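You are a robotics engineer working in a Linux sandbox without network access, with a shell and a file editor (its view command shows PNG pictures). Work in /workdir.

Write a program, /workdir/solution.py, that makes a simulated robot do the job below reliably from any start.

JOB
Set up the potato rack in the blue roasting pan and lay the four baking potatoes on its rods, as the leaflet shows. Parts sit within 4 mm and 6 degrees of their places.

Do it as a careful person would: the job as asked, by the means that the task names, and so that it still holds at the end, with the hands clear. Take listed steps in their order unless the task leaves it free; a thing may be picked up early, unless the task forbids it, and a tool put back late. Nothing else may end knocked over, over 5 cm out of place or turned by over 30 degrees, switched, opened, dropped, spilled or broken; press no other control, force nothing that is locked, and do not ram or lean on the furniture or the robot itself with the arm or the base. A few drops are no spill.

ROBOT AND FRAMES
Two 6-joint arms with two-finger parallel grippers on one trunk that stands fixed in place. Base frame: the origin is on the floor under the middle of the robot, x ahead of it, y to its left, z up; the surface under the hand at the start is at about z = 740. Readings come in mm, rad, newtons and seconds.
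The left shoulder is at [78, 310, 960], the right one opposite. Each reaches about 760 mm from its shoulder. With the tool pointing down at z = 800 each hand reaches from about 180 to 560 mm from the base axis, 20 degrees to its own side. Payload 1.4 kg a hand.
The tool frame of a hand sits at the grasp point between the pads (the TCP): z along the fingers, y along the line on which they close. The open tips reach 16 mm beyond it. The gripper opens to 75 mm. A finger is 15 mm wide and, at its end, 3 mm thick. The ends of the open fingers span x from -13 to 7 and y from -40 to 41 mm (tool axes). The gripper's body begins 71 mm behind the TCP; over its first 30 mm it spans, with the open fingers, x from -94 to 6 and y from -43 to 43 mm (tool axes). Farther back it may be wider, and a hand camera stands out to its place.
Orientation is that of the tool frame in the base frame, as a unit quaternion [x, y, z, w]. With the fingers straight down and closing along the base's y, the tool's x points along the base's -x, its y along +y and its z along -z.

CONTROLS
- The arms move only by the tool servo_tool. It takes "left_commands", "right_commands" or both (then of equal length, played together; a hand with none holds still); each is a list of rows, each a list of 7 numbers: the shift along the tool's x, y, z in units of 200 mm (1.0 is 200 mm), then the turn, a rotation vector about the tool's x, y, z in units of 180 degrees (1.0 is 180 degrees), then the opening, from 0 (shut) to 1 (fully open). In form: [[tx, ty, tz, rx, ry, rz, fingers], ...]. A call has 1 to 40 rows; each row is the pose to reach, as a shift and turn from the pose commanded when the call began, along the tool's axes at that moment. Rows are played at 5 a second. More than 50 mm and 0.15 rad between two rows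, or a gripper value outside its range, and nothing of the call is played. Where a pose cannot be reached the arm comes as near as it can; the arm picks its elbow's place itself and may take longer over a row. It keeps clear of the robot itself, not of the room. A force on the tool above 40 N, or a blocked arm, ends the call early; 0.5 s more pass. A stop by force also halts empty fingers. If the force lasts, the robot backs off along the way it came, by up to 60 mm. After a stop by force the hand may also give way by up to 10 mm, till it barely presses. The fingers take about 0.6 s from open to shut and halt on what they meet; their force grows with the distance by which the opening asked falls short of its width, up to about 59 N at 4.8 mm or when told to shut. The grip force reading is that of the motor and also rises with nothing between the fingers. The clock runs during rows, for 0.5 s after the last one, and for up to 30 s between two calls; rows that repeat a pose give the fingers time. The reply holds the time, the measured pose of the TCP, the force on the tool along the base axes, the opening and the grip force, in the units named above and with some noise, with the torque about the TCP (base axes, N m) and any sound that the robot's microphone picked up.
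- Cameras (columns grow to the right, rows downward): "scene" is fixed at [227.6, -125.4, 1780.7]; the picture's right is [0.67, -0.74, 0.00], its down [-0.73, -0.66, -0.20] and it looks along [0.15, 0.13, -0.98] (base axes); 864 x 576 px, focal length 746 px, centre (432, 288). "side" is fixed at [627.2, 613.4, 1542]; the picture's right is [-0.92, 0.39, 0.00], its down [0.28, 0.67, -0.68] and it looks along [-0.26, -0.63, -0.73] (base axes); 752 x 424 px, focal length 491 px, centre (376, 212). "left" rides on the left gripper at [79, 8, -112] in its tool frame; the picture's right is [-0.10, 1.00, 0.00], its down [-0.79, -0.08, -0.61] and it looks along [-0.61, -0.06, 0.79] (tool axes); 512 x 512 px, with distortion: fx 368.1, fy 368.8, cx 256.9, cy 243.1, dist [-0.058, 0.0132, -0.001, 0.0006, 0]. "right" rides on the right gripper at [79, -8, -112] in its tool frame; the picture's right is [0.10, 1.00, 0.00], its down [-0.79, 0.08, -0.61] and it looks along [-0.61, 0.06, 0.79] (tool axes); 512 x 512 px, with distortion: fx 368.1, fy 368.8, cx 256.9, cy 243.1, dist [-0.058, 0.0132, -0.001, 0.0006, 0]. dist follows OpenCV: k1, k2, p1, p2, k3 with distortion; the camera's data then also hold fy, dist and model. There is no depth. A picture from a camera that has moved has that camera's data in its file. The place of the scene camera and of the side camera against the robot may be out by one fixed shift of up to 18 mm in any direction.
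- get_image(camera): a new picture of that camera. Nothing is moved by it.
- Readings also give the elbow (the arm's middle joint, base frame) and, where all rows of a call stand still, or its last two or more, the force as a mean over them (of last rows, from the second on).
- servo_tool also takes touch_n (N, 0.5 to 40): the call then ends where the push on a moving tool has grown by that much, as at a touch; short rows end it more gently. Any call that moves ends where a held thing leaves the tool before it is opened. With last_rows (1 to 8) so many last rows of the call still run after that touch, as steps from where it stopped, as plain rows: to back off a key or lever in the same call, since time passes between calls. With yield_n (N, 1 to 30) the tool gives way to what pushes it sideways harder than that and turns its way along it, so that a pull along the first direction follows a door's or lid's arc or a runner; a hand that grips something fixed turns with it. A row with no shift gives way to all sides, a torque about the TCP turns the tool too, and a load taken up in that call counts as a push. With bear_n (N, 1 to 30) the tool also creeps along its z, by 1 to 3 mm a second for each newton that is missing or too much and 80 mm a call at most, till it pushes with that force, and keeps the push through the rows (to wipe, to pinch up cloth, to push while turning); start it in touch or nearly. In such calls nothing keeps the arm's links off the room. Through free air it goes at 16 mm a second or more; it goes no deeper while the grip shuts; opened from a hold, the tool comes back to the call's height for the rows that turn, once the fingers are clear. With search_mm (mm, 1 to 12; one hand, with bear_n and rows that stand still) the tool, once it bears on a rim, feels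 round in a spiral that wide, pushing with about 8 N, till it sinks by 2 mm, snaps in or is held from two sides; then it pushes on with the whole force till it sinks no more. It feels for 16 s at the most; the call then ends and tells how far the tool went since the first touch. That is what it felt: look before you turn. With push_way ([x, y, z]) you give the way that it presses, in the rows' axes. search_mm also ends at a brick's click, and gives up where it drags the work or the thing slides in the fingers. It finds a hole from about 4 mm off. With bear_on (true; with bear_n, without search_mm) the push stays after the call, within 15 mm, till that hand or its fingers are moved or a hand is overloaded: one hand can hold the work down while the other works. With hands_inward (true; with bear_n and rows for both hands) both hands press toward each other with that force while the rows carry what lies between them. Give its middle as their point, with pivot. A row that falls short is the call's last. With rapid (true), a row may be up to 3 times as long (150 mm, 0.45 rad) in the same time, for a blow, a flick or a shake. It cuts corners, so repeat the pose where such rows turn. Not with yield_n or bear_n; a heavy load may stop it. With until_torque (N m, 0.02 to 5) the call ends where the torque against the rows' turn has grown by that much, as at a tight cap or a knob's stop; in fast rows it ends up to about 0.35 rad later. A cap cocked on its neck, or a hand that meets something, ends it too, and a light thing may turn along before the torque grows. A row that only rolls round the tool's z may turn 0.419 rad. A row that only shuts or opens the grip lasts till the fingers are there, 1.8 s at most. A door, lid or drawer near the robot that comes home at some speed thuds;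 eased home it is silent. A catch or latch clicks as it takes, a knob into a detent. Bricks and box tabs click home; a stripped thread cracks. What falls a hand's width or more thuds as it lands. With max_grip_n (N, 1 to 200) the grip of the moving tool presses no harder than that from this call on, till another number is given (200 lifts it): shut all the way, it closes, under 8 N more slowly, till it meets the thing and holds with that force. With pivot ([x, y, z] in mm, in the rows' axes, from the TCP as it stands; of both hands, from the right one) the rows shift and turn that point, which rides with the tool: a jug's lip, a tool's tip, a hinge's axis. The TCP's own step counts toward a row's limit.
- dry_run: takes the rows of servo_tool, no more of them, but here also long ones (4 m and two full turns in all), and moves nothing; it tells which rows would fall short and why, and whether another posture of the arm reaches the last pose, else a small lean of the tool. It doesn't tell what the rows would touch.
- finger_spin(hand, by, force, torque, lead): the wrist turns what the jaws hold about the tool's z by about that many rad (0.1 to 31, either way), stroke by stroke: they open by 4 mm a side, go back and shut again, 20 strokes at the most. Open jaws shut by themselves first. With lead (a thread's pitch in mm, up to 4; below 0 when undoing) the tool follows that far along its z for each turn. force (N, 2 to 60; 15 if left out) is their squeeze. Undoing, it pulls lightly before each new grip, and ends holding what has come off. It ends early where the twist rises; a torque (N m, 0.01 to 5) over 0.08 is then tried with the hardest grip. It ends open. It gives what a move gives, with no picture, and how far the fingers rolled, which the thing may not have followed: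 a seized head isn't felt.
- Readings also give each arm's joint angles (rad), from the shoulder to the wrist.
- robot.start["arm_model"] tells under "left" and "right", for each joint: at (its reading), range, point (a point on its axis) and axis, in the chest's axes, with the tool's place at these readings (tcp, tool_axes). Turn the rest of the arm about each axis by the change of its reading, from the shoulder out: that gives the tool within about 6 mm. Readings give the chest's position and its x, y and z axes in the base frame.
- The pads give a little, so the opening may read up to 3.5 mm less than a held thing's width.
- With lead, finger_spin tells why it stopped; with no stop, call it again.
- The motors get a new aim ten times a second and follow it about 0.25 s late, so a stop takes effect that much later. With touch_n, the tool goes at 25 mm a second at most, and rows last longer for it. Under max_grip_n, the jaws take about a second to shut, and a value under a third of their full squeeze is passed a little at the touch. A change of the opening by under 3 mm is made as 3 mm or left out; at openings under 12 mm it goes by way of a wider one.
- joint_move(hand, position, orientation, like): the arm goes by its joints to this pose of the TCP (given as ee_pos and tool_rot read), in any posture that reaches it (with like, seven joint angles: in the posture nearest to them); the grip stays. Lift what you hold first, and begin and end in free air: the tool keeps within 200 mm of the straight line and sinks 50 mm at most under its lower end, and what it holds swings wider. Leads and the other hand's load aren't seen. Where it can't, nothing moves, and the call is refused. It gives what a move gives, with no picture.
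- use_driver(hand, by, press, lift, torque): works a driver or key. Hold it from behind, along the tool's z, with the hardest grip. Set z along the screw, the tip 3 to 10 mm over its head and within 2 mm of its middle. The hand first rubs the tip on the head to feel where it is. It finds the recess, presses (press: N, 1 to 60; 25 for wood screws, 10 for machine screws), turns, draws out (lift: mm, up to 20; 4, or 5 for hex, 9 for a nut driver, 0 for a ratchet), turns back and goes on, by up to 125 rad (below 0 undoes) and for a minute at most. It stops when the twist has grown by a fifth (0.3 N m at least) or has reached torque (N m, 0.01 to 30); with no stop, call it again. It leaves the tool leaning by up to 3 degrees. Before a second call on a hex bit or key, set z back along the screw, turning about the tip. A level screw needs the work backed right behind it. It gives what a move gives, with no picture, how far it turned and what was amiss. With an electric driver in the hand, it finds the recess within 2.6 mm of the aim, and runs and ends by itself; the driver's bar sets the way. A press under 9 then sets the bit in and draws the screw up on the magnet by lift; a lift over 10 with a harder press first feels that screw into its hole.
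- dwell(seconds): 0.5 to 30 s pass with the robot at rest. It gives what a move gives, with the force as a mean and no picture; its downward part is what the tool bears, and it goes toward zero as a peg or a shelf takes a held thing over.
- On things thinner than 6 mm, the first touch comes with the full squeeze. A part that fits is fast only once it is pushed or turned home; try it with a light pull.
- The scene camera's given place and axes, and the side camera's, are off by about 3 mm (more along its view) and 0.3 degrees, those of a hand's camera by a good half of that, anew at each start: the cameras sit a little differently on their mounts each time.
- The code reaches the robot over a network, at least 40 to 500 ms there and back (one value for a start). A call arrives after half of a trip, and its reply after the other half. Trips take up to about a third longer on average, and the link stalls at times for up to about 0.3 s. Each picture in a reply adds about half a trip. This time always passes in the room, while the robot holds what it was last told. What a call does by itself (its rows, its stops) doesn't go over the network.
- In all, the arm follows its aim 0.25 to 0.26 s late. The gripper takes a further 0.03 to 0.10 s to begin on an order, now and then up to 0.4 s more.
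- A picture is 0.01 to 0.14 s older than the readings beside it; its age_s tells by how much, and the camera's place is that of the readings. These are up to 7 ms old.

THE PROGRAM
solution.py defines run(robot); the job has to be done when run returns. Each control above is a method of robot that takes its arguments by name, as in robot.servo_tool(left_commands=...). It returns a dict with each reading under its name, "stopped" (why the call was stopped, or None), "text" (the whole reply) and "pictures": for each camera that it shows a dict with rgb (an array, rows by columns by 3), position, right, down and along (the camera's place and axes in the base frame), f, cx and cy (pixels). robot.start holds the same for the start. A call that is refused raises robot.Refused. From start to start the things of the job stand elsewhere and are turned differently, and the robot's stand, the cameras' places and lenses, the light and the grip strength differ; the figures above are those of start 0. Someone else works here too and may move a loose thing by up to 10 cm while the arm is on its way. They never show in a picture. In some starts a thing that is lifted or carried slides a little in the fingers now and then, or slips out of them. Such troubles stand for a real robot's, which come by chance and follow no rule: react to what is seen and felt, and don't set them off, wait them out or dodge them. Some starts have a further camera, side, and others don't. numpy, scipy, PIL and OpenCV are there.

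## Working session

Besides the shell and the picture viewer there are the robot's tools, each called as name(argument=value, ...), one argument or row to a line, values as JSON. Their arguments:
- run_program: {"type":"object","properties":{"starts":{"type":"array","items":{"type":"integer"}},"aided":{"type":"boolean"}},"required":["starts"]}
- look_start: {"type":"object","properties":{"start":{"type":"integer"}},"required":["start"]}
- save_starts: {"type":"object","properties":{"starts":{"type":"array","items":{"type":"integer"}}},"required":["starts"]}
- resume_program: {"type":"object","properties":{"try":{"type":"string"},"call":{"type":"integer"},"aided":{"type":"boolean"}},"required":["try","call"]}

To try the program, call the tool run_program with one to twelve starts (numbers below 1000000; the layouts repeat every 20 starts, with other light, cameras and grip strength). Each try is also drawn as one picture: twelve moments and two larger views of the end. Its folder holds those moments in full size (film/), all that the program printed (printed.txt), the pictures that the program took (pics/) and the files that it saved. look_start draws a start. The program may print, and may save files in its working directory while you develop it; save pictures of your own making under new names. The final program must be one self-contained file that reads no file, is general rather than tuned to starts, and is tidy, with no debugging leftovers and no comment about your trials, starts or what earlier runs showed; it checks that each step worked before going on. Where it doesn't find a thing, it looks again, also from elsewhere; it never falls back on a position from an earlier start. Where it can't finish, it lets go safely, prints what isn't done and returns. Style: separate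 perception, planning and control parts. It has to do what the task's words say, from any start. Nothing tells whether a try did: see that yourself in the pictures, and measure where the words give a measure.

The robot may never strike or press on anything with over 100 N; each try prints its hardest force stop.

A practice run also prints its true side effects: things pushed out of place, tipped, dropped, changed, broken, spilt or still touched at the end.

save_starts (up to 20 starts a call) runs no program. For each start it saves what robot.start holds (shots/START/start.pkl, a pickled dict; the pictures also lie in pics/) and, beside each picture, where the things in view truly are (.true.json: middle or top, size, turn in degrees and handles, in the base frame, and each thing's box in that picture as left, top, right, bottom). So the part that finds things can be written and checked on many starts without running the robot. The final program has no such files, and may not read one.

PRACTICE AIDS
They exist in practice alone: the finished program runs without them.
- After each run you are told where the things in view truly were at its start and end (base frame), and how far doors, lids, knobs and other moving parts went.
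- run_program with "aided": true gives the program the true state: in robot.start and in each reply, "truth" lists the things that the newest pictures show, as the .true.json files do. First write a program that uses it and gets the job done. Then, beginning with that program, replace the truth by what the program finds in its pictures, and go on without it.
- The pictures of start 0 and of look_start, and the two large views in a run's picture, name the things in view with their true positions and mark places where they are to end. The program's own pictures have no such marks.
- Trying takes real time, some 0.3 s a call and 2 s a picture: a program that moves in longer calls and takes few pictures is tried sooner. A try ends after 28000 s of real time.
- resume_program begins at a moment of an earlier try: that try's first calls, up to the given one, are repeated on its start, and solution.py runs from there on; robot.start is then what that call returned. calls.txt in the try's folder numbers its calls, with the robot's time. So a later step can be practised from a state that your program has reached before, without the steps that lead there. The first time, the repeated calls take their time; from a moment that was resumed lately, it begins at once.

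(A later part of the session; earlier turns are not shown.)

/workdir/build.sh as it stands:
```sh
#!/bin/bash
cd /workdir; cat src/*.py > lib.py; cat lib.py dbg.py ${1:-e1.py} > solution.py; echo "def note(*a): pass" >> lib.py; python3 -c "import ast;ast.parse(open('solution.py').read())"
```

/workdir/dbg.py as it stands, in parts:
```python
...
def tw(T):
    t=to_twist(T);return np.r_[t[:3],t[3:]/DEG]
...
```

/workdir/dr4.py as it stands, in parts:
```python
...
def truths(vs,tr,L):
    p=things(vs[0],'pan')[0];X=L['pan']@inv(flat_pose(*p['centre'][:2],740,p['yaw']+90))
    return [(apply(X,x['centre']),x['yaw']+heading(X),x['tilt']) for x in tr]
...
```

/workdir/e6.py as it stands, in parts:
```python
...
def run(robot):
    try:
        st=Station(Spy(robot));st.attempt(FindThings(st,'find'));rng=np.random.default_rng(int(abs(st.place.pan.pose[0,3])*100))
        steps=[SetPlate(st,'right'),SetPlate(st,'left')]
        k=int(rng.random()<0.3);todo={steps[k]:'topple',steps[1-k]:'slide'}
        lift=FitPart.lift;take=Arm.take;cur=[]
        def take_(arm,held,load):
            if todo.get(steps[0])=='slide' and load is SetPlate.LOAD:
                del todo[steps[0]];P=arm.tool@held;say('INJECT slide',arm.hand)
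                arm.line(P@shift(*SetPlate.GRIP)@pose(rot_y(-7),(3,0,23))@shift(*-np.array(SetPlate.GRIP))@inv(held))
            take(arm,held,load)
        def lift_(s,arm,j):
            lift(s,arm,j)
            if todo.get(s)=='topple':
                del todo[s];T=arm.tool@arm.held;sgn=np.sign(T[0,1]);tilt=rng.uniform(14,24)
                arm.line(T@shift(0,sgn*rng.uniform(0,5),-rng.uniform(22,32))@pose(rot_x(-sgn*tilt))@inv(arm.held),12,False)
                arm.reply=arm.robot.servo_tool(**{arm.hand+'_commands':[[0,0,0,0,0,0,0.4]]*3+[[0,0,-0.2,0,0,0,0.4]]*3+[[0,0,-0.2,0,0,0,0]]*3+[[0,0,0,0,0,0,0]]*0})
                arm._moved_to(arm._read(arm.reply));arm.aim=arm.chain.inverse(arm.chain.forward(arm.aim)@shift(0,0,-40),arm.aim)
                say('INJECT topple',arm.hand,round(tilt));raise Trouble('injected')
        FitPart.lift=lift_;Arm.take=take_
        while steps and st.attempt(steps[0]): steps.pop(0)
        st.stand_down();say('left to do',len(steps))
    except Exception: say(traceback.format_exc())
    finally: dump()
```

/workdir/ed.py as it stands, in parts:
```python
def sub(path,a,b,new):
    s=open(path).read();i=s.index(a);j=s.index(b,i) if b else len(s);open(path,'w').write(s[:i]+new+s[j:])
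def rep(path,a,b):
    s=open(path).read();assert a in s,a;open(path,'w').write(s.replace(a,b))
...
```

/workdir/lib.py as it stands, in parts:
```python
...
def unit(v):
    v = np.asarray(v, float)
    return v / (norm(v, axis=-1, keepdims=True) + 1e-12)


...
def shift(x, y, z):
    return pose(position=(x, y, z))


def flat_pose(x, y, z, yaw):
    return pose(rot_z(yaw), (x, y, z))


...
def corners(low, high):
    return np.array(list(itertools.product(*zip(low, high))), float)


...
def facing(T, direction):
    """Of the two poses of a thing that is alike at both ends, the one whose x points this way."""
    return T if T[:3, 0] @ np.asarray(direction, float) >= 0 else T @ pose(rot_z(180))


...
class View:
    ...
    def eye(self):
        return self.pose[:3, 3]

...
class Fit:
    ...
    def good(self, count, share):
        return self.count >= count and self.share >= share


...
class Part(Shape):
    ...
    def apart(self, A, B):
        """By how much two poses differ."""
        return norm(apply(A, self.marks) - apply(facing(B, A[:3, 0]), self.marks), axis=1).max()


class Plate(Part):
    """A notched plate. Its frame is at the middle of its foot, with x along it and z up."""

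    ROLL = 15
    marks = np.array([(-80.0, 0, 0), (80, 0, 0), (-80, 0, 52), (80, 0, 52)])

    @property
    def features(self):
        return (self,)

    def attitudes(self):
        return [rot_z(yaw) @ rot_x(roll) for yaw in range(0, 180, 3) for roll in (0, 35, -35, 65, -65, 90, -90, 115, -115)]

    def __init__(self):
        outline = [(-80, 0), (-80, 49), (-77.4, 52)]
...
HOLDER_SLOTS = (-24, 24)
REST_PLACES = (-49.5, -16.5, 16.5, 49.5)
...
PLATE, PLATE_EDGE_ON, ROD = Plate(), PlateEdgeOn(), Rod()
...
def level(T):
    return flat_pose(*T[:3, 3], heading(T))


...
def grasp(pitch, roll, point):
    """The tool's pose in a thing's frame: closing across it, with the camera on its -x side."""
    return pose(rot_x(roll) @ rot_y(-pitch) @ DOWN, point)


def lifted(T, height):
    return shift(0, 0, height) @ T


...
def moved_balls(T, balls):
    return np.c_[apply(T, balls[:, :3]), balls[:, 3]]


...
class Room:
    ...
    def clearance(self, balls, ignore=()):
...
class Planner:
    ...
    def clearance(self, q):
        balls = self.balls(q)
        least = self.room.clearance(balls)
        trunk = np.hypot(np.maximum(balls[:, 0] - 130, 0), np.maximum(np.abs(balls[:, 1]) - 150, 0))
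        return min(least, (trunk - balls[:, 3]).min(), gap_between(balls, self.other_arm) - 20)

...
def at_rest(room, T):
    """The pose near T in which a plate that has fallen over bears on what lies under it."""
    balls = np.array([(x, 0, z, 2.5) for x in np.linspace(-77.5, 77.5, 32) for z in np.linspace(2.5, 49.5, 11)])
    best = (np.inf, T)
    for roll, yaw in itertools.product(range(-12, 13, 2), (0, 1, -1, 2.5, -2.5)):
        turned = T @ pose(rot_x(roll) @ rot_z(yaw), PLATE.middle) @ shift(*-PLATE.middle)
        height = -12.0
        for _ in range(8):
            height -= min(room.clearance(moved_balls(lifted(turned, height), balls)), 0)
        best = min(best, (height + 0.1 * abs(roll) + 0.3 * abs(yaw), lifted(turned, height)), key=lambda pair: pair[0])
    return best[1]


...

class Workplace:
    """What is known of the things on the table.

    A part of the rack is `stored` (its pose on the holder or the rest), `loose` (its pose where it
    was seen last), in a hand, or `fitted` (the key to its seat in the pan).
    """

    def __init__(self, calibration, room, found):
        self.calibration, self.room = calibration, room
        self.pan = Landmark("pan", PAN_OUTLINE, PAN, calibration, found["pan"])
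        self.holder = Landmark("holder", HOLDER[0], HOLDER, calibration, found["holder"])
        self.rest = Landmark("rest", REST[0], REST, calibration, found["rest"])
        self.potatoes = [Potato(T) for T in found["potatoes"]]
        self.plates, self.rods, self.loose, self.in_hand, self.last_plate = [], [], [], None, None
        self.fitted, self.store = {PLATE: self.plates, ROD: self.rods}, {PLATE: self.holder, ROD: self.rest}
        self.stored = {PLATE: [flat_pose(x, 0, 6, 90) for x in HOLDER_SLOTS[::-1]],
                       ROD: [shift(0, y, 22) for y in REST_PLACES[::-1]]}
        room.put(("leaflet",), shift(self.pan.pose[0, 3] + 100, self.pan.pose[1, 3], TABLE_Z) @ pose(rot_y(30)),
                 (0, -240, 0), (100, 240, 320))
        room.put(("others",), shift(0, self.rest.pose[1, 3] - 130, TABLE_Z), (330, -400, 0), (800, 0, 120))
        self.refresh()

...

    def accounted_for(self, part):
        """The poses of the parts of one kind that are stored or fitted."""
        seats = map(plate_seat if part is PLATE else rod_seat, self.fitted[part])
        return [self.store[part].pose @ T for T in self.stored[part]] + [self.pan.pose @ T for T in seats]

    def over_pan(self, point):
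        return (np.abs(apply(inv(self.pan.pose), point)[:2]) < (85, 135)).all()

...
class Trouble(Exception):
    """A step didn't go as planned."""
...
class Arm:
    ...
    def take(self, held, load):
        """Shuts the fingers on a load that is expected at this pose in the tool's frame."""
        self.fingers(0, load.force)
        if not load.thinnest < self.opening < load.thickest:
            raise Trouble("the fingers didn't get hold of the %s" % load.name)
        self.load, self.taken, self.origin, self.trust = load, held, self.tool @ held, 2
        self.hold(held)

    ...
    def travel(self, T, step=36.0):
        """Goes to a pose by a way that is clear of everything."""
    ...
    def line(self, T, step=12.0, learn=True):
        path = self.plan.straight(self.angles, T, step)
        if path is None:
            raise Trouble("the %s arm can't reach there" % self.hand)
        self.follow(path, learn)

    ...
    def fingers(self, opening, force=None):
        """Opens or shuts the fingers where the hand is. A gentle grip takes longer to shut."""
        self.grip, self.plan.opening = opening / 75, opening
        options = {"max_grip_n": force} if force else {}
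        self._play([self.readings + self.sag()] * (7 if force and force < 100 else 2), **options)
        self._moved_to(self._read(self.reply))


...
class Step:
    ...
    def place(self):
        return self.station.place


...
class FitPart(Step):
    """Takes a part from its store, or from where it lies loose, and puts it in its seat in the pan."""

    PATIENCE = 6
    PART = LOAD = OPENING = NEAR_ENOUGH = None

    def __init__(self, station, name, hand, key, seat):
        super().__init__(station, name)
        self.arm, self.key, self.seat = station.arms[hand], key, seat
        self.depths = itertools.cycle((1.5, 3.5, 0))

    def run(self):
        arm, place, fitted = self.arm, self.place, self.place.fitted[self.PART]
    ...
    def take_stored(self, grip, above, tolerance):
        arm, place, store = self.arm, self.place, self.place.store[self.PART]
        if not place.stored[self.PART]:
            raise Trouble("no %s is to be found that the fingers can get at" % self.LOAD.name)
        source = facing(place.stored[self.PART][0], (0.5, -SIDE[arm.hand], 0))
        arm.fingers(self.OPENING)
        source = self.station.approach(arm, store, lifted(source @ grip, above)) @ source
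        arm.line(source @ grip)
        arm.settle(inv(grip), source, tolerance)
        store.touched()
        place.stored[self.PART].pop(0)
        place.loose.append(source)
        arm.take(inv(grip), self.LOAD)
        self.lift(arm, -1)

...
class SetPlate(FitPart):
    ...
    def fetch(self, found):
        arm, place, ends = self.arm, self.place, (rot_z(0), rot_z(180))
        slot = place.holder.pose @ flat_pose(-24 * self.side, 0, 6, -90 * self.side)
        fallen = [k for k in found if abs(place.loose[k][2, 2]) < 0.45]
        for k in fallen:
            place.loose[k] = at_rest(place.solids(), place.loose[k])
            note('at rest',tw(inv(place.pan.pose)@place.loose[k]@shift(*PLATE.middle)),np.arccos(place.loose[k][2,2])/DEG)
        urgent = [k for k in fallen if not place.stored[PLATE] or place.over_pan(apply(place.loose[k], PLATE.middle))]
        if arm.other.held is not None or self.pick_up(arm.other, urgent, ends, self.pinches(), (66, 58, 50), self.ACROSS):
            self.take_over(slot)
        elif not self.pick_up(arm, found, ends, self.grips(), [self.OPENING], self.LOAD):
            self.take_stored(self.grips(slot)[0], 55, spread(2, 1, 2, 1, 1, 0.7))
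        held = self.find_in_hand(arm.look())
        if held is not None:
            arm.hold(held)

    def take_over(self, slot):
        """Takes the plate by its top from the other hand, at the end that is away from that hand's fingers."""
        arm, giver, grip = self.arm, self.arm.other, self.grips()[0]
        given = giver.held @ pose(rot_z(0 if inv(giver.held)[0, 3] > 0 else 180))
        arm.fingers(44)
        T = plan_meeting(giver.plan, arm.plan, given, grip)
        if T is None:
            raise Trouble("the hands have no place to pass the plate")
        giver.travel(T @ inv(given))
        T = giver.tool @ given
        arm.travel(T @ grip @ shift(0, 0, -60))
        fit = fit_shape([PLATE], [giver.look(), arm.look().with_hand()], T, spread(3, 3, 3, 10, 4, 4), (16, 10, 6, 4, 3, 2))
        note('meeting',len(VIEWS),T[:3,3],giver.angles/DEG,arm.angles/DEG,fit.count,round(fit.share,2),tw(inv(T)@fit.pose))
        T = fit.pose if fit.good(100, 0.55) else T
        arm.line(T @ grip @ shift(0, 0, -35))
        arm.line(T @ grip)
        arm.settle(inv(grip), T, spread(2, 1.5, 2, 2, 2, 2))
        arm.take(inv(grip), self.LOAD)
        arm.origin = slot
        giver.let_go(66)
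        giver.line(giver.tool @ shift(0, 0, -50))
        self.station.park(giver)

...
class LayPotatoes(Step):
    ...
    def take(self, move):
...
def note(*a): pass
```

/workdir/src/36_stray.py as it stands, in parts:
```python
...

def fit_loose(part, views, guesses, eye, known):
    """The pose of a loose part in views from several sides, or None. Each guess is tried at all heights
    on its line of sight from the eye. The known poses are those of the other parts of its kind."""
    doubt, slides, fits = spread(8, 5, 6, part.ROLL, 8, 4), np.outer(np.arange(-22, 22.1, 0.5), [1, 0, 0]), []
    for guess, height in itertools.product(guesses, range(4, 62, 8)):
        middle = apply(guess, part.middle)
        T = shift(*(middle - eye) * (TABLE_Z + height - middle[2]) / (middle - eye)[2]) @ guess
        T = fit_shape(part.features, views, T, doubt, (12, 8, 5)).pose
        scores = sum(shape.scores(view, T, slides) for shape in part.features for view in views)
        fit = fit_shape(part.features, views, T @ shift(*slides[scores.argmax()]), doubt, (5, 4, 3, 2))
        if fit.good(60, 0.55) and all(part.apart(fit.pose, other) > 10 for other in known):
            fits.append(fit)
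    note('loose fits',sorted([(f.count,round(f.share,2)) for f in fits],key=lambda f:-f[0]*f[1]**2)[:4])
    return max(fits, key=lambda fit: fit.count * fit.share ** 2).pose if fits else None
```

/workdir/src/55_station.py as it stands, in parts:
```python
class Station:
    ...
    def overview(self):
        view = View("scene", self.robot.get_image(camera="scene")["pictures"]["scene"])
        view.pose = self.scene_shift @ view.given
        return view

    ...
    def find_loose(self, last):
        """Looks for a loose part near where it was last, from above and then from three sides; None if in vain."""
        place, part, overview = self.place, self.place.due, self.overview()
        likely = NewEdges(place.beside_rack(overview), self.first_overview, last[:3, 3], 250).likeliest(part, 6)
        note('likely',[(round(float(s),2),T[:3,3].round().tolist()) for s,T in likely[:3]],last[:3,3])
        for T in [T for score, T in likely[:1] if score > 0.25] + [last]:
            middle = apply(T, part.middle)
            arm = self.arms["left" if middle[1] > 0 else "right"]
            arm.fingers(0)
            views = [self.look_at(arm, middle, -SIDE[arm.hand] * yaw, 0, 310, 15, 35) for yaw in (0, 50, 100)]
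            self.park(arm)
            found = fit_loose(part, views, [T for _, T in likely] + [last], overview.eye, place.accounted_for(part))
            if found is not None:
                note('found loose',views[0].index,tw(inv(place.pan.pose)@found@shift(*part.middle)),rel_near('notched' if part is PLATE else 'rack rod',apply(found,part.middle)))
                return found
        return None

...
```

run_program(
  starts=[1,8,9,14,3,6],
  aided=true,
)

```text
start 1: the program ran to its end; ended at 379 s after 150 calls; force stops 0; side effects: none; picture: runs/030_start1/film.png
truly, at the start (base frame, mm): roasting pan middle [585.0, 0.0, 754.0], turned -90.0 degrees; notched plate middle [394.0, 27.0, 772.0], turned -80.0 degrees; notched plate middle [441.0, 35.0, 772.0], turned -80.0 degrees; rack rod middle [490.0, -190.0, 762.0], turned 11.0 degrees; rack rod middle [496.0, -223.0, 762.0], turned 11.0 degrees; rack rod middle [502.0, -255.0, 762.0], turned 11.0 degrees; rack rod middle [508.0, -287.0, 762.0], turned 11.0 degrees; baking potato middle [484.0, 190.0, 760.0], turned -6.0 degrees; baking potato middle [486.0, 288.0, 760.0], turned 175.0 degrees; baking potato middle [611.0, 200.0, 760.0], turned -178.0 degrees; baking potato middle [610.0, 278.0, 760.0], turned 7.0 degrees; spacer sleeve middle [430.0, -480.0, 761.0], turned -90.0 degrees; spacer sleeve middle [430.0, -550.0, 761.0], turned -90.0 degrees; ricing disc middle [530.0, -450.0, 761.0], turned -90.0 degrees; disc rest middle [530.0, -450.0, 750.0], turned -90.0 degrees; press plunger middle [530.0, -550.0, 797.0], turned -90.0 degrees
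truly, at the end (base frame, mm): roasting pan middle [585.0, 0.0, 754.0], turned -90.0 degrees; notched plate middle [584.0, -110.0, 770.0], turned 180.0 degrees; notched plate middle [467.0, 40.0, 755.0], turned -84.0 degrees; rack rod middle [490.0, -190.0, 762.0], turned 11.0 degrees; rack rod middle [496.0, -223.0, 762.0], turned 11.0 degrees; rack rod middle [502.0, -255.0, 762.0], turned 11.0 degrees; rack rod middle [508.0, -287.0, 762.0], turned 11.0 degrees; baking potato middle [484.0, 190.0, 760.0], turned -6.0 degrees; baking potato middle [486.0, 288.0, 760.0], turned 175.0 degrees; baking potato middle [611.0, 200.0, 760.0], turned -178.0 degrees; baking potato middle [610.0, 278.0, 760.0], turned 7.0 degrees; spacer sleeve middle [430.0, -480.0, 761.0], turned -90.0 degrees; spacer sleeve middle [430.0, -550.0, 761.0], turned -90.0 degrees; ricing disc middle [530.0, -450.0, 761.0], turned -90.0 degrees; disc rest middle [530.0, -450.0, 750.0], turned -90.0 degrees; press plunger middle [530.0, -550.0, 797.0], turned -90.0 degrees
INJECT slide right
Trouble with the right plate: the plate has slid in the fingers
Trouble with the left plate: no plate is to be found that the fingers can get at
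Trouble with the left plate: no plate is to be found that the fingers can get at
Trouble with the left plate: no plate is to be found that the fingers can get at
Trouble with the left plate: no plate is to be found that the fingers can get at
Trouble with the left plate: no plate is to be found that the fingers can get at
Trouble with the left plate: no plate is to be found that the fingers can get at
left to do 1

start 8: the program ran to its end; ended at 336 s after 159 calls; force stops 0; side effects: none; picture: runs/030_start8/film.png
truly, at the start (base frame, mm): roasting pan middle [575.0, 46.0, 754.0], turned -90.0 degrees; notched plate middle [399.0, 46.0, 772.0], turned -98.0 degrees; notched plate middle [446.0, 40.0, 772.0], turned -98.0 degrees; rack rod middle [489.0, -138.0, 762.0], turned 11.0 degrees; rack rod middle [495.0, -170.0, 762.0], turned 11.0 degrees; rack rod middle [502.0, -203.0, 762.0], turned 11.0 degrees; rack rod middle [508.0, -235.0, 762.0], turned 11.0 degrees; baking potato middle [484.0, 240.0, 760.0], turned -6.0 degrees; baking potato middle [486.0, 338.0, 760.0], turned 175.0 degrees; baking potato middle [611.0, 250.0, 760.0], turned -178.0 degrees; baking potato middle [610.0, 328.0, 760.0], turned 7.0 degrees; spacer sleeve middle [430.0, -430.0, 761.0], turned -90.0 degrees; spacer sleeve middle [430.0, -500.0, 761.0], turned -90.0 degrees; ricing disc middle [530.0, -400.0, 761.0], turned -90.0 degrees; press plunger middle [530.0, -500.0, 797.0], turned -90.0 degrees; disc rest middle [530.0, -400.0, 750.0], turned -90.0 degrees
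truly, at the end (base frame, mm): roasting pan middle [575.0, 46.0, 754.0], turned -90.0 degrees; notched plate middle [574.0, -64.0, 770.0], turned -180.0 degrees; notched plate middle [573.0, 156.0, 770.0], turned 0.0 degrees; rack rod middle [489.0, -138.0, 762.0], turned 11.0 degrees; rack rod middle [495.0, -170.0, 762.0], turned 11.0 degrees; rack rod middle [502.0, -203.0, 762.0], turned 11.0 degrees; rack rod middle [508.0, -235.0, 762.0], turned 11.0 degrees; baking potato middle [484.0, 240.0, 760.0], turned -6.0 degrees; baking potato middle [486.0, 338.0, 760.0], turned 175.0 degrees; baking potato middle [611.0, 250.0, 760.0], turned -178.0 degrees; baking potato middle [610.0, 328.0, 760.0], turned 7.0 degrees; spacer sleeve middle [430.0, -430.0, 761.0], turned -90.0 degrees; spacer sleeve middle [430.0, -500.0, 761.0], turned -90.0 degrees; ricing disc middle [530.0, -400.0, 761.0], turned -90.0 degrees; press plunger middle [530.0, -500.0, 797.0], turned -90.0 degrees; disc rest middle [530.0, -400.0, 750.0], turned -90.0 degrees
INJECT topple right 18
Trouble with the right plate: injected
INJECT slide left
Trouble with the left plate: the plate has slid in the fingers
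left to do 0

start 9: the program ran to its end; ended at 422 s after 170 calls; force stops 0; side effects: none; picture: runs/030_start9/film.png
truly, at the start (base frame, mm): roasting pan middle [585.0, 50.0, 754.0], turned -90.0 degrees; notched plate middle [395.0, -10.0, 772.0], turned -102.0 degrees; notched plate middle [442.0, -20.0, 772.0], turned -102.0 degrees; rack rod middle [497.0, -172.0, 762.0], turned 11.0 degrees; rack rod middle [503.0, -204.0, 762.0], turned 11.0 degrees; rack rod middle [510.0, -237.0, 762.0], turned 11.0 degrees; rack rod middle [516.0, -269.0, 762.0], turned 11.0 degrees; baking potato middle [484.0, 240.0, 760.0], turned -6.0 degrees; baking potato middle [486.0, 338.0, 760.0], turned 175.0 degrees; baking potato middle [611.0, 250.0, 760.0], turned -178.0 degrees; baking potato middle [610.0, 328.0, 760.0], turned 7.0 degrees; spacer sleeve middle [430.0, -430.0, 761.0], turned -90.0 degrees; spacer sleeve middle [430.0, -500.0, 761.0], turned -90.0 degrees; ricing disc middle [530.0, -400.0, 761.0], turned -90.0 degrees; press plunger middle [530.0, -500.0, 797.0], turned -90.0 degrees; disc rest middle [530.0, -400.0, 750.0], turned -90.0 degrees
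truly, at the end (base frame, mm): roasting pan middle [585.0, 50.0, 754.0], turned -90.0 degrees; notched plate middle [584.0, 160.0, 770.0], turned 0.0 degrees; notched plate middle [584.0, -60.0, 770.0], turned -180.0 degrees; rack rod middle [497.0, -172.0, 762.0], turned 11.0 degrees; rack rod middle [503.0, -204.0, 762.0], turned 11.0 degrees; rack rod middle [510.0, -237.0, 762.0], turned 11.0 degrees; rack rod middle [516.0, -269.0, 762.0], turned 11.0 degrees; baking potato middle [484.0, 240.0, 760.0], turned -6.0 degrees; baking potato middle [486.0, 338.0, 760.0], turned 175.0 degrees; baking potato middle [611.0, 250.0, 760.0], turned -178.0 degrees; baking potato middle [610.0, 328.0, 760.0], turned 7.0 degrees; spacer sleeve middle [430.0, -430.0, 761.0], turned -90.0 degrees; spacer sleeve middle [430.0, -500.0, 761.0], turned -90.0 degrees; ricing disc middle [530.0, -400.0, 761.0], turned -90.0 degrees; press plunger middle [530.0, -500.0, 797.0], turned -90.0 degrees; disc rest middle [530.0, -400.0, 750.0], turned -90.0 degrees
INJECT slide right
Trouble with the right plate: the plate has slid in the fingers
INJECT topple left 19
Trouble with the left plate: injected
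Trouble with the left plate: the fingers didn't get hold of the plate
left to do 0

start 14: the program ran to its end; ended at 387 s after 219 calls; force stops 0; side effects: none; picture: runs/030_start14/film.png
truly, at the start (base frame, mm): roasting pan middle [585.0, -50.0, 754.0], turned -90.0 degrees; notched plate middle [400.0, -26.0, 772.0], turned -77.0 degrees; notched plate middle [447.0, -15.0, 772.0], turned -77.0 degrees; rack rod middle [502.0, -282.0, 762.0], turned 18.0 degrees; rack rod middle [512.0, -313.0, 762.0], turned 18.0 degrees; rack rod middle [523.0, -344.0, 762.0], turned 18.0 degrees; rack rod middle [533.0, -376.0, 762.0], turned 18.0 degrees; baking potato middle [484.0, 140.0, 760.0], turned -6.0 degrees; baking potato middle [486.0, 238.0, 760.0], turned 175.0 degrees; baking potato middle [611.0, 150.0, 760.0], turned -178.0 degrees; baking potato middle [610.0, 228.0, 760.0], turned 7.0 degrees; spacer sleeve middle [430.0, -530.0, 761.0], turned -90.0 degrees; spacer sleeve middle [430.0, -600.0, 761.0], turned -90.0 degrees; ricing disc middle [530.0, -500.0, 761.0], turned -90.0 degrees; disc rest middle [530.0, -500.0, 750.0], turned -90.0 degrees; press plunger middle [530.0, -600.0, 797.0], turned -90.0 degrees
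truly, at the end (base frame, mm): roasting pan middle [585.0, -50.0, 754.0], turned -90.0 degrees; notched plate middle [584.0, 60.0, 770.0], turned 0.0 degrees; notched plate middle [584.0, -160.0, 770.0], turned 180.0 degrees; rack rod middle [502.0, -282.0, 762.0], turned 18.0 degrees; rack rod middle [512.0, -313.0, 762.0], turned 18.0 degrees; rack rod middle [523.0, -344.0, 762.0], turned 18.0 degrees; rack rod middle [533.0, -376.0, 762.0], turned 18.0 degrees; baking potato middle [484.0, 140.0, 760.0], turned -6.0 degrees; baking potato middle [486.0, 238.0, 760.0], turned 175.0 degrees; baking potato middle [611.0, 150.0, 760.0], turned -178.0 degrees; baking potato middle [610.0, 228.0, 760.0], turned 7.0 degrees; spacer sleeve middle [430.0, -530.0, 761.0], turned -90.0 degrees; spacer sleeve middle [430.0, -600.0, 761.0], turned -90.0 degrees; ricing disc middle [530.0, -500.0, 761.0], turned -90.0 degrees; disc rest middle [530.0, -500.0, 750.0], turned -90.0 degrees; rod rest middle [518.0, -329.0, 751.0], turned -72.0 degrees
INJECT slide right
Trouble with the right plate: the plate has slid in the fingers
INJECT topple left 22
Trouble with the left plate: injected
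left to do 0

start 3: the program ran to its end; ended at 270 s after 117 calls; force stops 0; side effects: none; picture: runs/030_start3/film.png
truly, at the start (base frame, mm): roasting pan middle [535.0, 0.0, 754.0], turned -90.0 degrees; notched plate middle [331.0, -12.0, 772.0], turned -96.0 degrees; notched plate middle [379.0, -17.0, 772.0], turned -96.0 degrees; rack rod middle [453.0, -218.0, 762.0], turned -8.0 degrees; rack rod middle [448.0, -251.0, 762.0], turned -8.0 degrees; rack rod middle [443.0, -284.0, 762.0], turned -8.0 degrees; rack rod middle [438.0, -316.0, 762.0], turned -8.0 degrees; baking potato middle [434.0, 190.0, 760.0], turned -6.0 degrees; baking potato middle [436.0, 288.0, 760.0], turned 175.0 degrees; baking potato middle [561.0, 200.0, 760.0], turned -178.0 degrees; baking potato middle [560.0, 278.0, 760.0], turned 7.0 degrees; plate holder middle [355.0, -15.0, 749.0], turned -96.0 degrees; rod rest middle [445.0, -268.0, 751.0], turned -98.0 degrees; spacer sleeve middle [380.0, -480.0, 761.0], turned -90.0 degrees; ricing disc middle [480.0, -450.0, 761.0], turned -90.0 degrees; disc rest middle [480.0, -450.0, 750.0], turned -90.0 degrees
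truly, at the end (base frame, mm): roasting pan middle [535.0, 0.0, 754.0], turned -90.0 degrees; notched plate middle [534.0, 110.0, 770.0], turned 0.0 degrees; notched plate middle [534.0, -110.0, 770.0], turned 180.0 degrees; rack rod middle [453.0, -218.0, 762.0], turned -8.0 degrees; rack rod middle [448.0, -251.0, 762.0], turned -8.0 degrees; rack rod middle [443.0, -284.0, 762.0], turned -8.0 degrees; rack rod middle [438.0, -316.0, 762.0], turned -8.0 degrees; baking potato middle [434.0, 190.0, 760.0], turned -6.0 degrees; baking potato middle [436.0, 288.0, 760.0], turned 175.0 degrees; baking potato middle [561.0, 200.0, 760.0], turned -178.0 degrees; baking potato middle [560.0, 278.0, 760.0], turned 7.0 degrees; spacer sleeve middle [380.0, -480.0, 761.0], turned -90.0 degrees; spacer sleeve middle [380.0, -550.0, 761.0], turned -90.0 degrees; ricing disc middle [480.0, -450.0, 761.0], turned -90.0 degrees; disc rest middle [480.0, -450.0, 750.0], turned -90.0 degrees; press plunger middle [480.0, -550.0, 797.0], turned -90.0 degrees
INJECT topple right 20
Trouble with the right plate: injected
INJECT slide left
  !! 76 stopped in row 5 (left hand): the held thing left the tool; the commanded pose is now the measured one []
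Trouble with the left plate: the move ended early: stopped in row 5 (left hand): the held thing left the tool; the commanded pose is now the measured one
left to do 0

start 6: the program ran to its end; ended at 418 s after 181 calls; force stops 0; side effects: none; picture: runs/030_start6/film.png
truly, at the start (base frame, mm): roasting pan middle [523.0, -8.0, 754.0], turned -88.0 degrees; notched plate middle [329.0, -19.0, 772.0], turned -92.0 degrees; notched plate middle [377.0, -21.0, 772.0], turned -92.0 degrees; rack rod middle [500.0, -204.0, 762.0], turned 2.0 degrees; rack rod middle [501.0, -237.0, 762.0], turned 2.0 degrees; rack rod middle [502.0, -270.0, 762.0], turned 2.0 degrees; rack rod middle [504.0, -303.0, 762.0], turned 2.0 degrees; baking potato middle [434.0, 190.0, 760.0], turned -6.0 degrees; baking potato middle [436.0, 288.0, 760.0], turned 175.0 degrees; baking potato middle [561.0, 200.0, 760.0], turned -178.0 degrees; baking potato middle [560.0, 278.0, 760.0], turned 7.0 degrees; plate holder middle [353.0, -20.0, 749.0], turned -92.0 degrees; rod rest middle [502.0, -254.0, 751.0], turned -88.0 degrees
truly, at the end (base frame, mm): roasting pan middle [523.0, -8.0, 754.0], turned -88.0 degrees; notched plate middle [526.0, -118.0, 770.0], turned -178.0 degrees; notched plate middle [520.0, 102.0, 770.0], turned 2.0 degrees; rack rod middle [500.0, -204.0, 762.0], turned 2.0 degrees; rack rod middle [501.0, -237.0, 762.0], turned 2.0 degrees; rack rod middle [502.0, -270.0, 762.0], turned 2.0 degrees; rack rod middle [504.0, -303.0, 762.0], turned 2.0 degrees; baking potato middle [434.0, 190.0, 760.0], turned -6.0 degrees; baking potato middle [436.0, 288.0, 760.0], turned 175.0 degrees; baking potato middle [561.0, 200.0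, 760.0], turned -178.0 degrees; baking potato middle [560.0, 278.0, 760.0], turned 7.0 degrees; spacer sleeve middle [380.0, -480.0, 761.0], turned -90.0 degrees; spacer sleeve middle [380.0, -550.0, 761.0], turned -90.0 degrees; ricing disc middle [480.0, -450.0, 761.0], turned -90.0 degrees; disc rest middle [480.0, -450.0, 750.0], turned -90.0 degrees; press plunger middle [480.0, -550.0, 797.0], turned -90.0 degrees
INJECT topple right 15
Trouble with the right plate: injected
Trouble with the left plate: no plate is to be found that the fingers can get at
Trouble with the left plate: the fingers didn't get hold of the plate
INJECT slide left
Trouble with the left plate: the plate has slid in the fingers
left to do 0
```

```bash
cd /workdir && for s in 1 8 9 14 3 6; do echo "== $s"; grep -v "^   fit" runs/030_start$s/log.txt | grep "INJECT\|TROUBLE\|found loose\|at rest\|grip plan\|^down\|^opening\|meeting\|MOVED" | cut -c1-200 | head -22; done
```

```text
== 1
INJECT slide right
TROUBLE the right plate the plate has slid in the fingers 10
found loose 10 [-118.06   40.22   13.59   81.09   91.56   57.99] ('TRUE', [-118.0, 40.0, 15.0], -84, 113)
at rest [-118.06   40.22   15.25   81.09   91.56   57.99] 113.41292532053964
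grip plan right None
found loose 19 [-119.06   39.39   12.89   80.51   90.97   58.41] ('TRUE', [-118.0, 40.0, 15.0], -84, 113)
at rest [-119.06   39.39   15.18   80.51   90.97   58.41] 112.6117254765487
grip plan right None
grip plan left None
TROUBLE the left plate no plate is to be found that the fingers can get at 22
found loose 22 [-119.13   39.21   12.89   80.55   91.02   58.48] ('TRUE', [-118.0, 40.0, 15.0], -84, 113)
at rest [-119.13   39.21   15.16   80.55   91.02   58.48] 112.64670829838836
grip plan right None
grip plan left None
TROUBLE the left plate no plate is to be found that the fingers can get at 25
found loose 25 [-119.28   39.62   13.22   80.51   91.05   58.23] ('TRUE', [-118.0, 40.0, 15.0], -84, 113)
at rest [-119.28   39.62   15.33   80.51   91.05   58.23] 112.7089911489572
grip plan right None
grip plan left None
TROUBLE the left plate no plate is to be found that the fingers can get at 28
found loose 28 [-119.13   39.28   12.86   80.57   91.09   58.45] ('TRUE', [-118.0, 40.0, 15.0], -84, 113)
at rest [-119.13   39.28   15.15   80.57   91.09   58.45] 112.70451581880882
== 8
INJECT topple right 18
TROUBLE the right plate injected 9
found loose 9 [-102.42  -15.34   27.68   65.49   55.14   68.52] ('TRUE', [-104.0, -14.0, 27.0], -98, 79)
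at rest [-102.42  -15.34   27.3    65.49   55.14   68.52] 79.31378708643749
grip plan right None
found loose 21 [-104.8   -14.88   27.89   69.38   58.7    65.96] ('TRUE', [-105.0, -14.0, 27.0], -98, 80)
at rest [-104.8   -14.88   27.4    64.63   54.57   68.19] 78.46380624001476
grip plan right [-38.   14.5  26.  -90.   -0.   -0. ]
down [-1.22  0.11 -1.17 -0.1  -0.32 -0.11]
opening 51.1
meeting 26 [382.73 -18.09 910.98] [ 39.54   7.78 118.29  15.43  83.36 -97.98] [ 15.98  32.86  78.64  67.41  36.47 -13.4 ] 443 0.79 [ 1.57  3.46 -0.54 -1.17 -1.31 -0.2 ]
INJECT slide left
TROUBLE the left plate the plate has slid in the fingers 27
found loose 27 [-177.54    0.04   32.46    1.42   -1.91  -98.23] ('TRUE', [-177.0, 0.0, 32.0], -98, 0)
grip plan left [-38.   0.  36.   0. -20.   0.]
down [-0.04 -1.42  4.61  0.22  0.05  0.04]
opening 4.5
== 9
INJECT slide right
TROUBLE the right plate the plate has slid in the fingers 11
found loose 11 [-138.5   -68.89   36.9     9.38    1.23   78.42] ('TRUE', [-139.0, -68.0, 38.0], -102, 9)
grip plan right [-38.   0.  36.   0. -23.   0.]
down [ 0.14 -1.01  2.38  0.    0.02  0.21]
opening 4.3
INJECT topple left 19
TROUBLE the left plate injected 21
found loose 21 [-157.88  -65.99   20.8    75.63   65.37   60.21] ('TRUE', [-157.0, -65.0, 20.0], -99, 90)
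at rest [-157.88  -65.99   20.77   73.15   62.19   62.7 ] 89.64051272155022
grip plan right [-38.   14.5  26.  -90.   -0.   -0. ]
down [-0.55 -0.26  1.97  0.16 -0.29 -0.19]
TROUBLE the left plate the fingers didn't get hold of the plate 24
found loose 24 [-156.84  -66.09   20.35   75.12   65.64   60.95] ('TRUE', [-156.0, -65.0, 20.0], -99, 90)
at rest [-156.84  -66.09   21.05   72.66   62.44   63.45] 89.3045586452151
grip plan right [-38.   14.5  26.  -90.   -0.   -0. ]
down [-0.37 -0.42  0.71  0.22  0.25 -0.15]
opening 51.1
meeting 29 [383.68 -16.46 912.91] [ 39.74   7.9  117.76  15.74  83.38 -98.21] [ 15.61  32.77  78.19  67.66  36.48 -13.5 ] 518 0.8 [-0.4   0.26 -0.08 -0.99  0.61  0.1 ]
== 14
INJECT slide right
TROUBLE the right plate the plate has slid in the fingers 10
found loose 10 [-138.2    37.91   37.9     4.73   -2.7   103.75] ('TRUE', [-139.0, 37.0, 38.0], -76, 4)
grip plan right [-38.   0.  36.   0. -20.   0.]
down [-1.41  0.69  2.12 -0.09  0.22  0.02]
opening 4.3
INJECT topple left 22
TROUBLE the left plate injected 20
found loose 20 [-159.84   40.24   20.69   61.85   83.59   80.22] ('TRUE', [-160.0, 37.0, 20.0], -73, 90)
at rest [-159.84   40.24   20.66   60.6    81.9    81.38] 90.34935528423964
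grip plan right [ 38.  -14.5  26.   90.    0.    0. ]
down [-0.58 -0.29  1.06  0.3   0.05  0.14]
opening 51.3
meeting 25 [467.14 -16.17 902.55] [15.83 34.86 93.64  7.2  46.54 54.62] [24.03 15.25 97.12 32.39 65.11 19.92] 423 0.77 [ 0.64  0.89 -1.9   0.1  -0.54  0.22]
== 3
INJECT topple right 20
TROUBLE the right plate injected 9
found loose 9 [-154.9   -18.71   31.97    4.4     3.52   83.85] ('TRUE', [-154.0, -18.0, 32.0], -96, 5)
grip plan right [-38.   0.  36.   0. -20.   0.]
down [ 0.15  0.22  2.62 -0.06  0.2  -0.14]
opening 4.3
INJECT slide left
TROUBLE the left plate the move ended early: stopped in row 5 (left hand): the held thing left the tool; the commanded pose is now the measured one 18
found loose 18 [-206.4   -10.92   31.03    0.77    0.3   -95.77] ('TRUE', [-205.0, -11.0, 32.0], -96, 0)
grip plan left [-38.   0.  36.   0. -20.   0.]
down [ 1.43 -0.51  2.19  0.16  0.05 -0.1 ]
opening 4.5
== 6
INJECT topple right 15
TROUBLE the right plate injected 9
TROUBLE the left plate no plate is to be found that the fingers can get at 22
found loose 22 [-172.19  -20.48   42.7    68.21   64.44   68.24] ('TRUE', [-146.4, -7.9, 32.0], -94, 0)
at rest [-172.19  -20.48   30.7    68.21   64.44   68.24] 86.62735039055134
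grip plan right [-38.  10.  26. -90.  -0.  -0.]
down [ 1.12 -0.53  2.41 -0.11  0.31 -0.08]
TROUBLE the left plate the fingers didn't get hold of the plate 25
MOVED holder [-17.66  -0.55   0.     0.     0.     0.53]
found loose 25 [-164.64  -10.4    31.88   -3.8    -4.18   86.73] ('TRUE', [-165.4, -7.2, 32.0], -94, 4)
grip plan left [-38.   0.  36.   0. -20.   0.]
down [-2.35  2.18  2.85 -0.5  -0.46  0.06]
INJECT slide left
opening 4.1
TROUBLE the left plate the plate has slid in the fingers 29
found loose 29 [-167.56  -17.35   39.05    3.43  -10.05  -92.71] ('TRUE', [-167.6, -13.2, 38.0], -94, 9)
grip plan left [-38.   0.  36.   0. -20.   0.]
down [ 0.34  0.32  0.86  0.05  0.05 -0.22]
opening 4.6
```

```bash
cd /workdir && for s in 1 9 14 8 6; do grep -v "^   fit" runs/030_start$s/log.txt | grep -A3 "INJECT slide" | grep "in hand" | cut -c1-120; done; python3 - <<'E'
import pickle
for s,a,b in ((1,28,46),(9,30,48)):
    M,F=pickle.load(open(f'/workdir/runs/030_start{s}/moves.pkl','rb'));T=dict(pickle.load(open(f'/workdir/runs/030_start{s}/truths.pkl','rb')))
    for n,kw,r in M:
        if a<n<b:
            t=T[n];t=t['things'] if isinstance(t,dict) else t
            print(n,len(list(kw.values())[0]),r['right_ee_pos'],r['right_gripper_width'],r['right_contact_force'],[(x['centre'],x['yaw'],x['tilt']) for x in t if 'notched' in x['name']][1:])
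E
sed -n '/^class Part/,/^class Plate/p;/^class Rod(/,/^def fit_held/p' src/25_things.py
```

```text
plate in hand 9 166 0.75 [ -4.42   0.42 -23.31   0.01   6.73  -0.05]
plate in hand 10 157 0.71 [ -5.22   0.51 -24.72   0.16   6.6    0.27]
plate in hand 9 139 0.63 [ -4.36  -0.76 -23.43  -0.15   6.29   0.61]
plate in hand 26 149 0.62 [-9.55  0.41 -8.81  0.07  1.41 -0.89]
plate in hand 28 140 0.63 [ -8.04  -0.39 -24.45  -0.2    6.25  -0.56]
29 6 [441.7, 2.7, 855.1] 4.0 [-1.0, -0.1, -2.6] [([439.0, 33.0, 820.0], -80.0, 0)]
33 5 [445.5, 1.8, 877.9] 4.0 [2.5, 1.5, -0.6] [([441.0, 37.0, 847.0], -80.0, 6)]
34 4 [444.0, 0.5, 870.6] 4.0 [2.3, 1.5, -1.2] [([439.0, 36.0, 841.0], -79.0, 6)]
35 3 [442.3, 3.2, 864.3] 4.0 [-0.4, 0.1, 0.4] [([440.0, 37.0, 835.0], -80.0, 7)]
36 2 [441.9, 3.1, 858.7] 4.0 [0.3, 0.3, 0.3] [([439.0, 37.0, 829.0], -79.0, 6)]
37 2 [441.5, 1.7, 856.4] 4.0 [2.4, 1.8, -2.4] [([438.0, 36.0, 826.0], -80.0, 6)]
38 2 [440.2, 1.0, 851.7] 4.0 [-0.7, -0.3, -0.4] [([437.0, 35.0, 822.0], -80.0, 6)]
39 3 [441.8, 1.8, 848.2] 4.0 [0.3, 0.1, 0.1] [([438.0, 36.0, 819.0], -80.0, 6)]
40 2 [441.7, 2.2, 843.6] 4.0 [0.5, 0.7, -0.9] [([438.0, 36.0, 814.0], -80.0, 6)]
41 2 [441.1, 1.6, 839.8] 4.0 [0.2, 0.3, 0.7] [([438.0, 36.0, 811.0], -80.0, 6)]
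42 2 [441.5, 2.0, 835.1] 4.0 [-0.3, -1.3, 0.3] [([438.0, 36.0, 806.0], -80.0, 6)]
43 2 [441.8, 2.3, 831.8] 4.0 [0.2, -0.3, -0.9] [([438.0, 36.0, 803.0], -80.0, 6)]
44 2 [440.9, 2.0, 827.6] 4.0 [-0.8, -1.3, -0.6] [([438.0, 36.0, 798.0], -80.0, 6)]
45 2 [441.2, 2.6, 828.2] 18.2 [-0.2, -0.6, -0.2] [([467.0, 40.0, 755.0], -84.0, 113)]
31 17 [545.5, -57.2, 840.6] 4.0 [-0.7, 0.9, 1.2] [([574.0, -60.0, 799.0], -180.0, 7)]
35 17 [432.8, -52.5, 885.3] 4.0 [-0.3, 1.2, -0.5] [([442.0, -19.0, 849.0], -102.0, 6)]
36 4 [432.4, -51.6, 874.3] 4.0 [0.1, 0.1, -1.4] [([443.0, -19.0, 838.0], -102.0, 6)]
37 2 [431.8, -51.2, 870.0] 4.0 [-1.4, 0.3, 1.1] [([442.0, -19.0, 834.0], -102.0, 6)]
38 2 [431.3, -50.9, 867.1] 4.0 [0.4, -0.8, 0.7] [([442.0, -19.0, 831.0], -102.0, 6)]
39 2 [431.4, -50.3, 862.3] 4.0 [1.2, 0.0, 0.6] [([442.0, -19.0, 826.0], -102.0, 6)]
40 2 [431.0, -50.6, 858.2] 4.0 [0.9, -0.6, -0.3] [([442.0, -19.0, 822.0], -101.0, 6)]
41 2 [431.5, -50.6, 854.2] 4.0 [1.4, -0.6, 0.1] [([442.0, -19.0, 818.0], -102.0, 6)]
42 2 [431.1, -51.0, 851.5] 4.0 [-0.6, -0.3, 0.7] [([441.0, -19.0, 815.0], -101.0, 6)]
43 2 [430.2, -50.7, 846.5] 4.0 [0.0, -0.4, 1.1] [([441.0, -19.0, 810.0], -102.0, 6)]
44 2 [430.8, -50.2, 843.1] 4.0 [-1.7, -0.5, -0.5] [([441.0, -19.0, 807.0], -102.0, 6)]
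45 2 [430.9, -49.6, 840.0] 4.0 [0.4, 0.3, -0.6] [([442.0, -18.0, 804.0], -102.0, 6)]
46 2 [431.8, -51.9, 835.7] 4.0 [0.2, 1.0, -0.9] [([441.0, -19.0, 799.0], -102.0, 6)]
47 2 [431.1, -51.0, 835.7] 18.0 [0.2, 0.1, -0.2] [([446.0, -18.0, 778.0], -102.0, 9)]
class Part(Shape):
    """A part of the rack. It is alike at both ends.

    `marks` are points that fix its pose, `features` the shapes by which it is fitted where it lies loose.
    """

    marks = vertices = features = None

    @property
    def middle(self):
        return self.marks.mean(0)

    def attitudes(self):
        """The ways in which it may be turned where it has been dropped."""
        raise NotImplementedError

    def apart(self, A, B):
        """By how much two poses differ."""
        return norm(apply(A, self.marks) - apply(facing(B, A[:3, 0]), self.marks), axis=1).max()


class Plate(Part):
class Rod(Part):
    """A whole rod."""

    ROLL = 0.1
    marks = np.array([(-119.0, 0, 0), (119, 0, 0)])
    vertices = corners((-122, -7, -7), (122, 7, 7))
    features = (RodGleam(), RodHead(-1), RodHead(1))

    def attitudes(self):
        return [rot_z(yaw) @ rot_y(pitch) for yaw in np.arange(0, 180, 1.5) for pitch in (0, 11, -11)]

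    def edges(self, eye, spacing):
        return map(np.vstack, zip(*(piece.visible(eye, spacing) for piece in (RodShaft(0), *self.features[1:]))))


def fit_held_rod(view, T):
```

```bash
cd /workdir && python3 - <<'E'
exec(open('ed.py').read())
ST='src/55_station.py';SY='src/36_stray.py'
rep(T,'''    `marks` are points that fix its pose, `features` the shapes by which it is fitted where it lies loose.
    """

    marks = vertices = features = None
''','''    `marks` are points that fix its pose, `features` the shapes by which it is fitted where it lies loose,
    and `balls` (x, y, z, radius) fill its body.
    """

    marks = vertices = features = balls = None
''')
rep(T,'''    marks = np.array([(-80.0, 0, 0), (80, 0, 0), (-80, 0, 52), (80, 0, 52)])
''','''    marks = np.array([(-80.0, 0, 0), (80, 0, 0), (-80, 0, 52), (80, 0, 52)])
    balls = np.array([(x, 0, z, 2.5) for x in np.linspace(-77.5, 77.5, 32) for z in np.linspace(2.5, 49.5, 11)])
''')
rep(T,'''    vertices = corners((-122, -7, -7), (122, 7, 7))
''','''    vertices = corners((-122, -7, -7), (122, 7, 7))
    balls = np.array([(x, 0, 0, 7) for x in np.linspace(-119, 119, 35)])
''')
rep(P,'''    balls = np.array([(x, 0, z, 2.5) for x in np.linspace(-77.5, 77.5, 32) for z in np.linspace(2.5, 49.5, 11)])
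''','')
rep(P,"moved_balls(lifted(turned, height), balls)","moved_balls(lifted(turned, height), PLATE.balls)")
rep(SY,'''def fit_loose(part, views, guesses, eye, known):
    """The pose of a loose part in views from several sides, or None. Each guess is tried at all heights
    on its line of sight from the eye. The known poses are those of the other parts of its kind."""''','''def fit_loose(part, views, guesses, eye, possible):
    """The best possible pose of a loose part in views from several sides, or None.

    Each guess is tried at all heights on its line of sight from the eye.
    """''')
rep(SY,'if fit.good(60, 0.55) and all(part.apart(fit.pose, other) > 10 for other in known):','if fit.good(60, 0.55) and possible(fit.pose):')
sub(W,'    def accounted_for','    def over_pan','''    def vacant(self):
        """The poses in its store at which no part of the kind that is due should be left."""
        return [self.store[self.due].pose @ T for T in STORES[self.due][len(self.stored[self.due]):]]

    def may_be_loose(self, T):
        """Whether a part at this pose would bear on something, and be none of those stored or fitted."""
        part = self.due
        seats = map(plate_seat if part is PLATE else rod_seat, self.fitted[part])
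        others = [self.store[part].pose @ S for S in self.stored[part]] + [self.pan.pose @ S for S in seats]
        return all(part.apart(T, S) > 10 for S in others) and self.solids().clearance(moved_balls(T, part.balls)) < 8

''')
rep(W,'''        self.stored = {PLATE: [flat_pose(x, 0, 6, 90) for x in HOLDER_SLOTS[::-1]],
                       ROD: [shift(0, y, 22) for y in REST_PLACES[::-1]]}
''','''        self.stored = {part: list(poses) for part, poses in STORES.items()}
''')
rep(W,'class Workplace:','''STORES = {PLATE: [flat_pose(x, 0, 6, 90) for x in HOLDER_SLOTS], ROD: [shift(0, y, 22) for y in REST_PLACES]}


class Workplace:''')
rep(J,'place.stored[self.PART][0]','place.stored[self.PART][-1]')
rep(J,'place.stored[self.PART].pop(0)','place.stored[self.PART].pop()')
rep(ST,'''            found = fit_loose(part, views, [T for _, T in likely] + [last], overview.eye, place.accounted_for(part))
''','''            guesses = [T for _, T in likely] + [last] + place.vacant()
            found = fit_loose(part, views, guesses, overview.eye, place.may_be_loose)
''')
rep(J,'''            self.take_over(slot)
        elif not''','''            self.take_over(slot)
        elif urgent:
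            self.drag(urgent[0])
            raise Trouble("the plate lay where the fingers couldn't get round it")
        elif not''')
rep(J,'''    def take_over(self, slot):''','''    def drag(self, k):
        """Draws a fallen plate a little way out from what it lies close to, with the fingertips."""
        arm, T, solids = self.arm, self.place.loose[k], self.place.solids()
        side = max((1, -1), key=lambda side: solids.clearance(moved_balls(lifted(T, 16), np.array([(0, 0, 26 + 38 * side, 0)]))))
        way = shift(*20 * side * unit(T[:3, 2] * [1, 1, 0]))
        tool = facing(level(T @ shift(*PLATE.middle)), (0.5, -self.side, 0)) @ grasp(0, 0, (0, 0, 13))
        arm.fingers(0)
        arm.travel(lifted(tool, 40))
        arm.line(tool, 5, False)
        arm.line(way @ tool, 4, False)
        note('dragged',tw(inv(way@tool)@arm.tool),arm.reply[arm.hand+'_contact_force'])
        self.place.loose[k] = way @ T

    def take_over(self, slot):''')
rep(J,'''    PATIENCE = 6
    PART = LOAD''','''    PATIENCE = 8
    PART = LOAD''')
rep('e6.py','''            take(arm,held,load)
''','''                take(arm,held,load);arm.origin=P
            else: take(arm,held,load)
''')
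rep('e6.py',"k=int(rng.random()<0.3)","k=0")
rep('e6.py',"arm.line(T@shift(0,sgn*rng.uniform(0,5),-rng.uniform(22,32))","arm.line(T@shift(0,sgn*rng.uniform(3,8),-rng.uniform(22,32))")
E
./build.sh e6.py; python3 -c "import lib"
```

```text
(no output)
```

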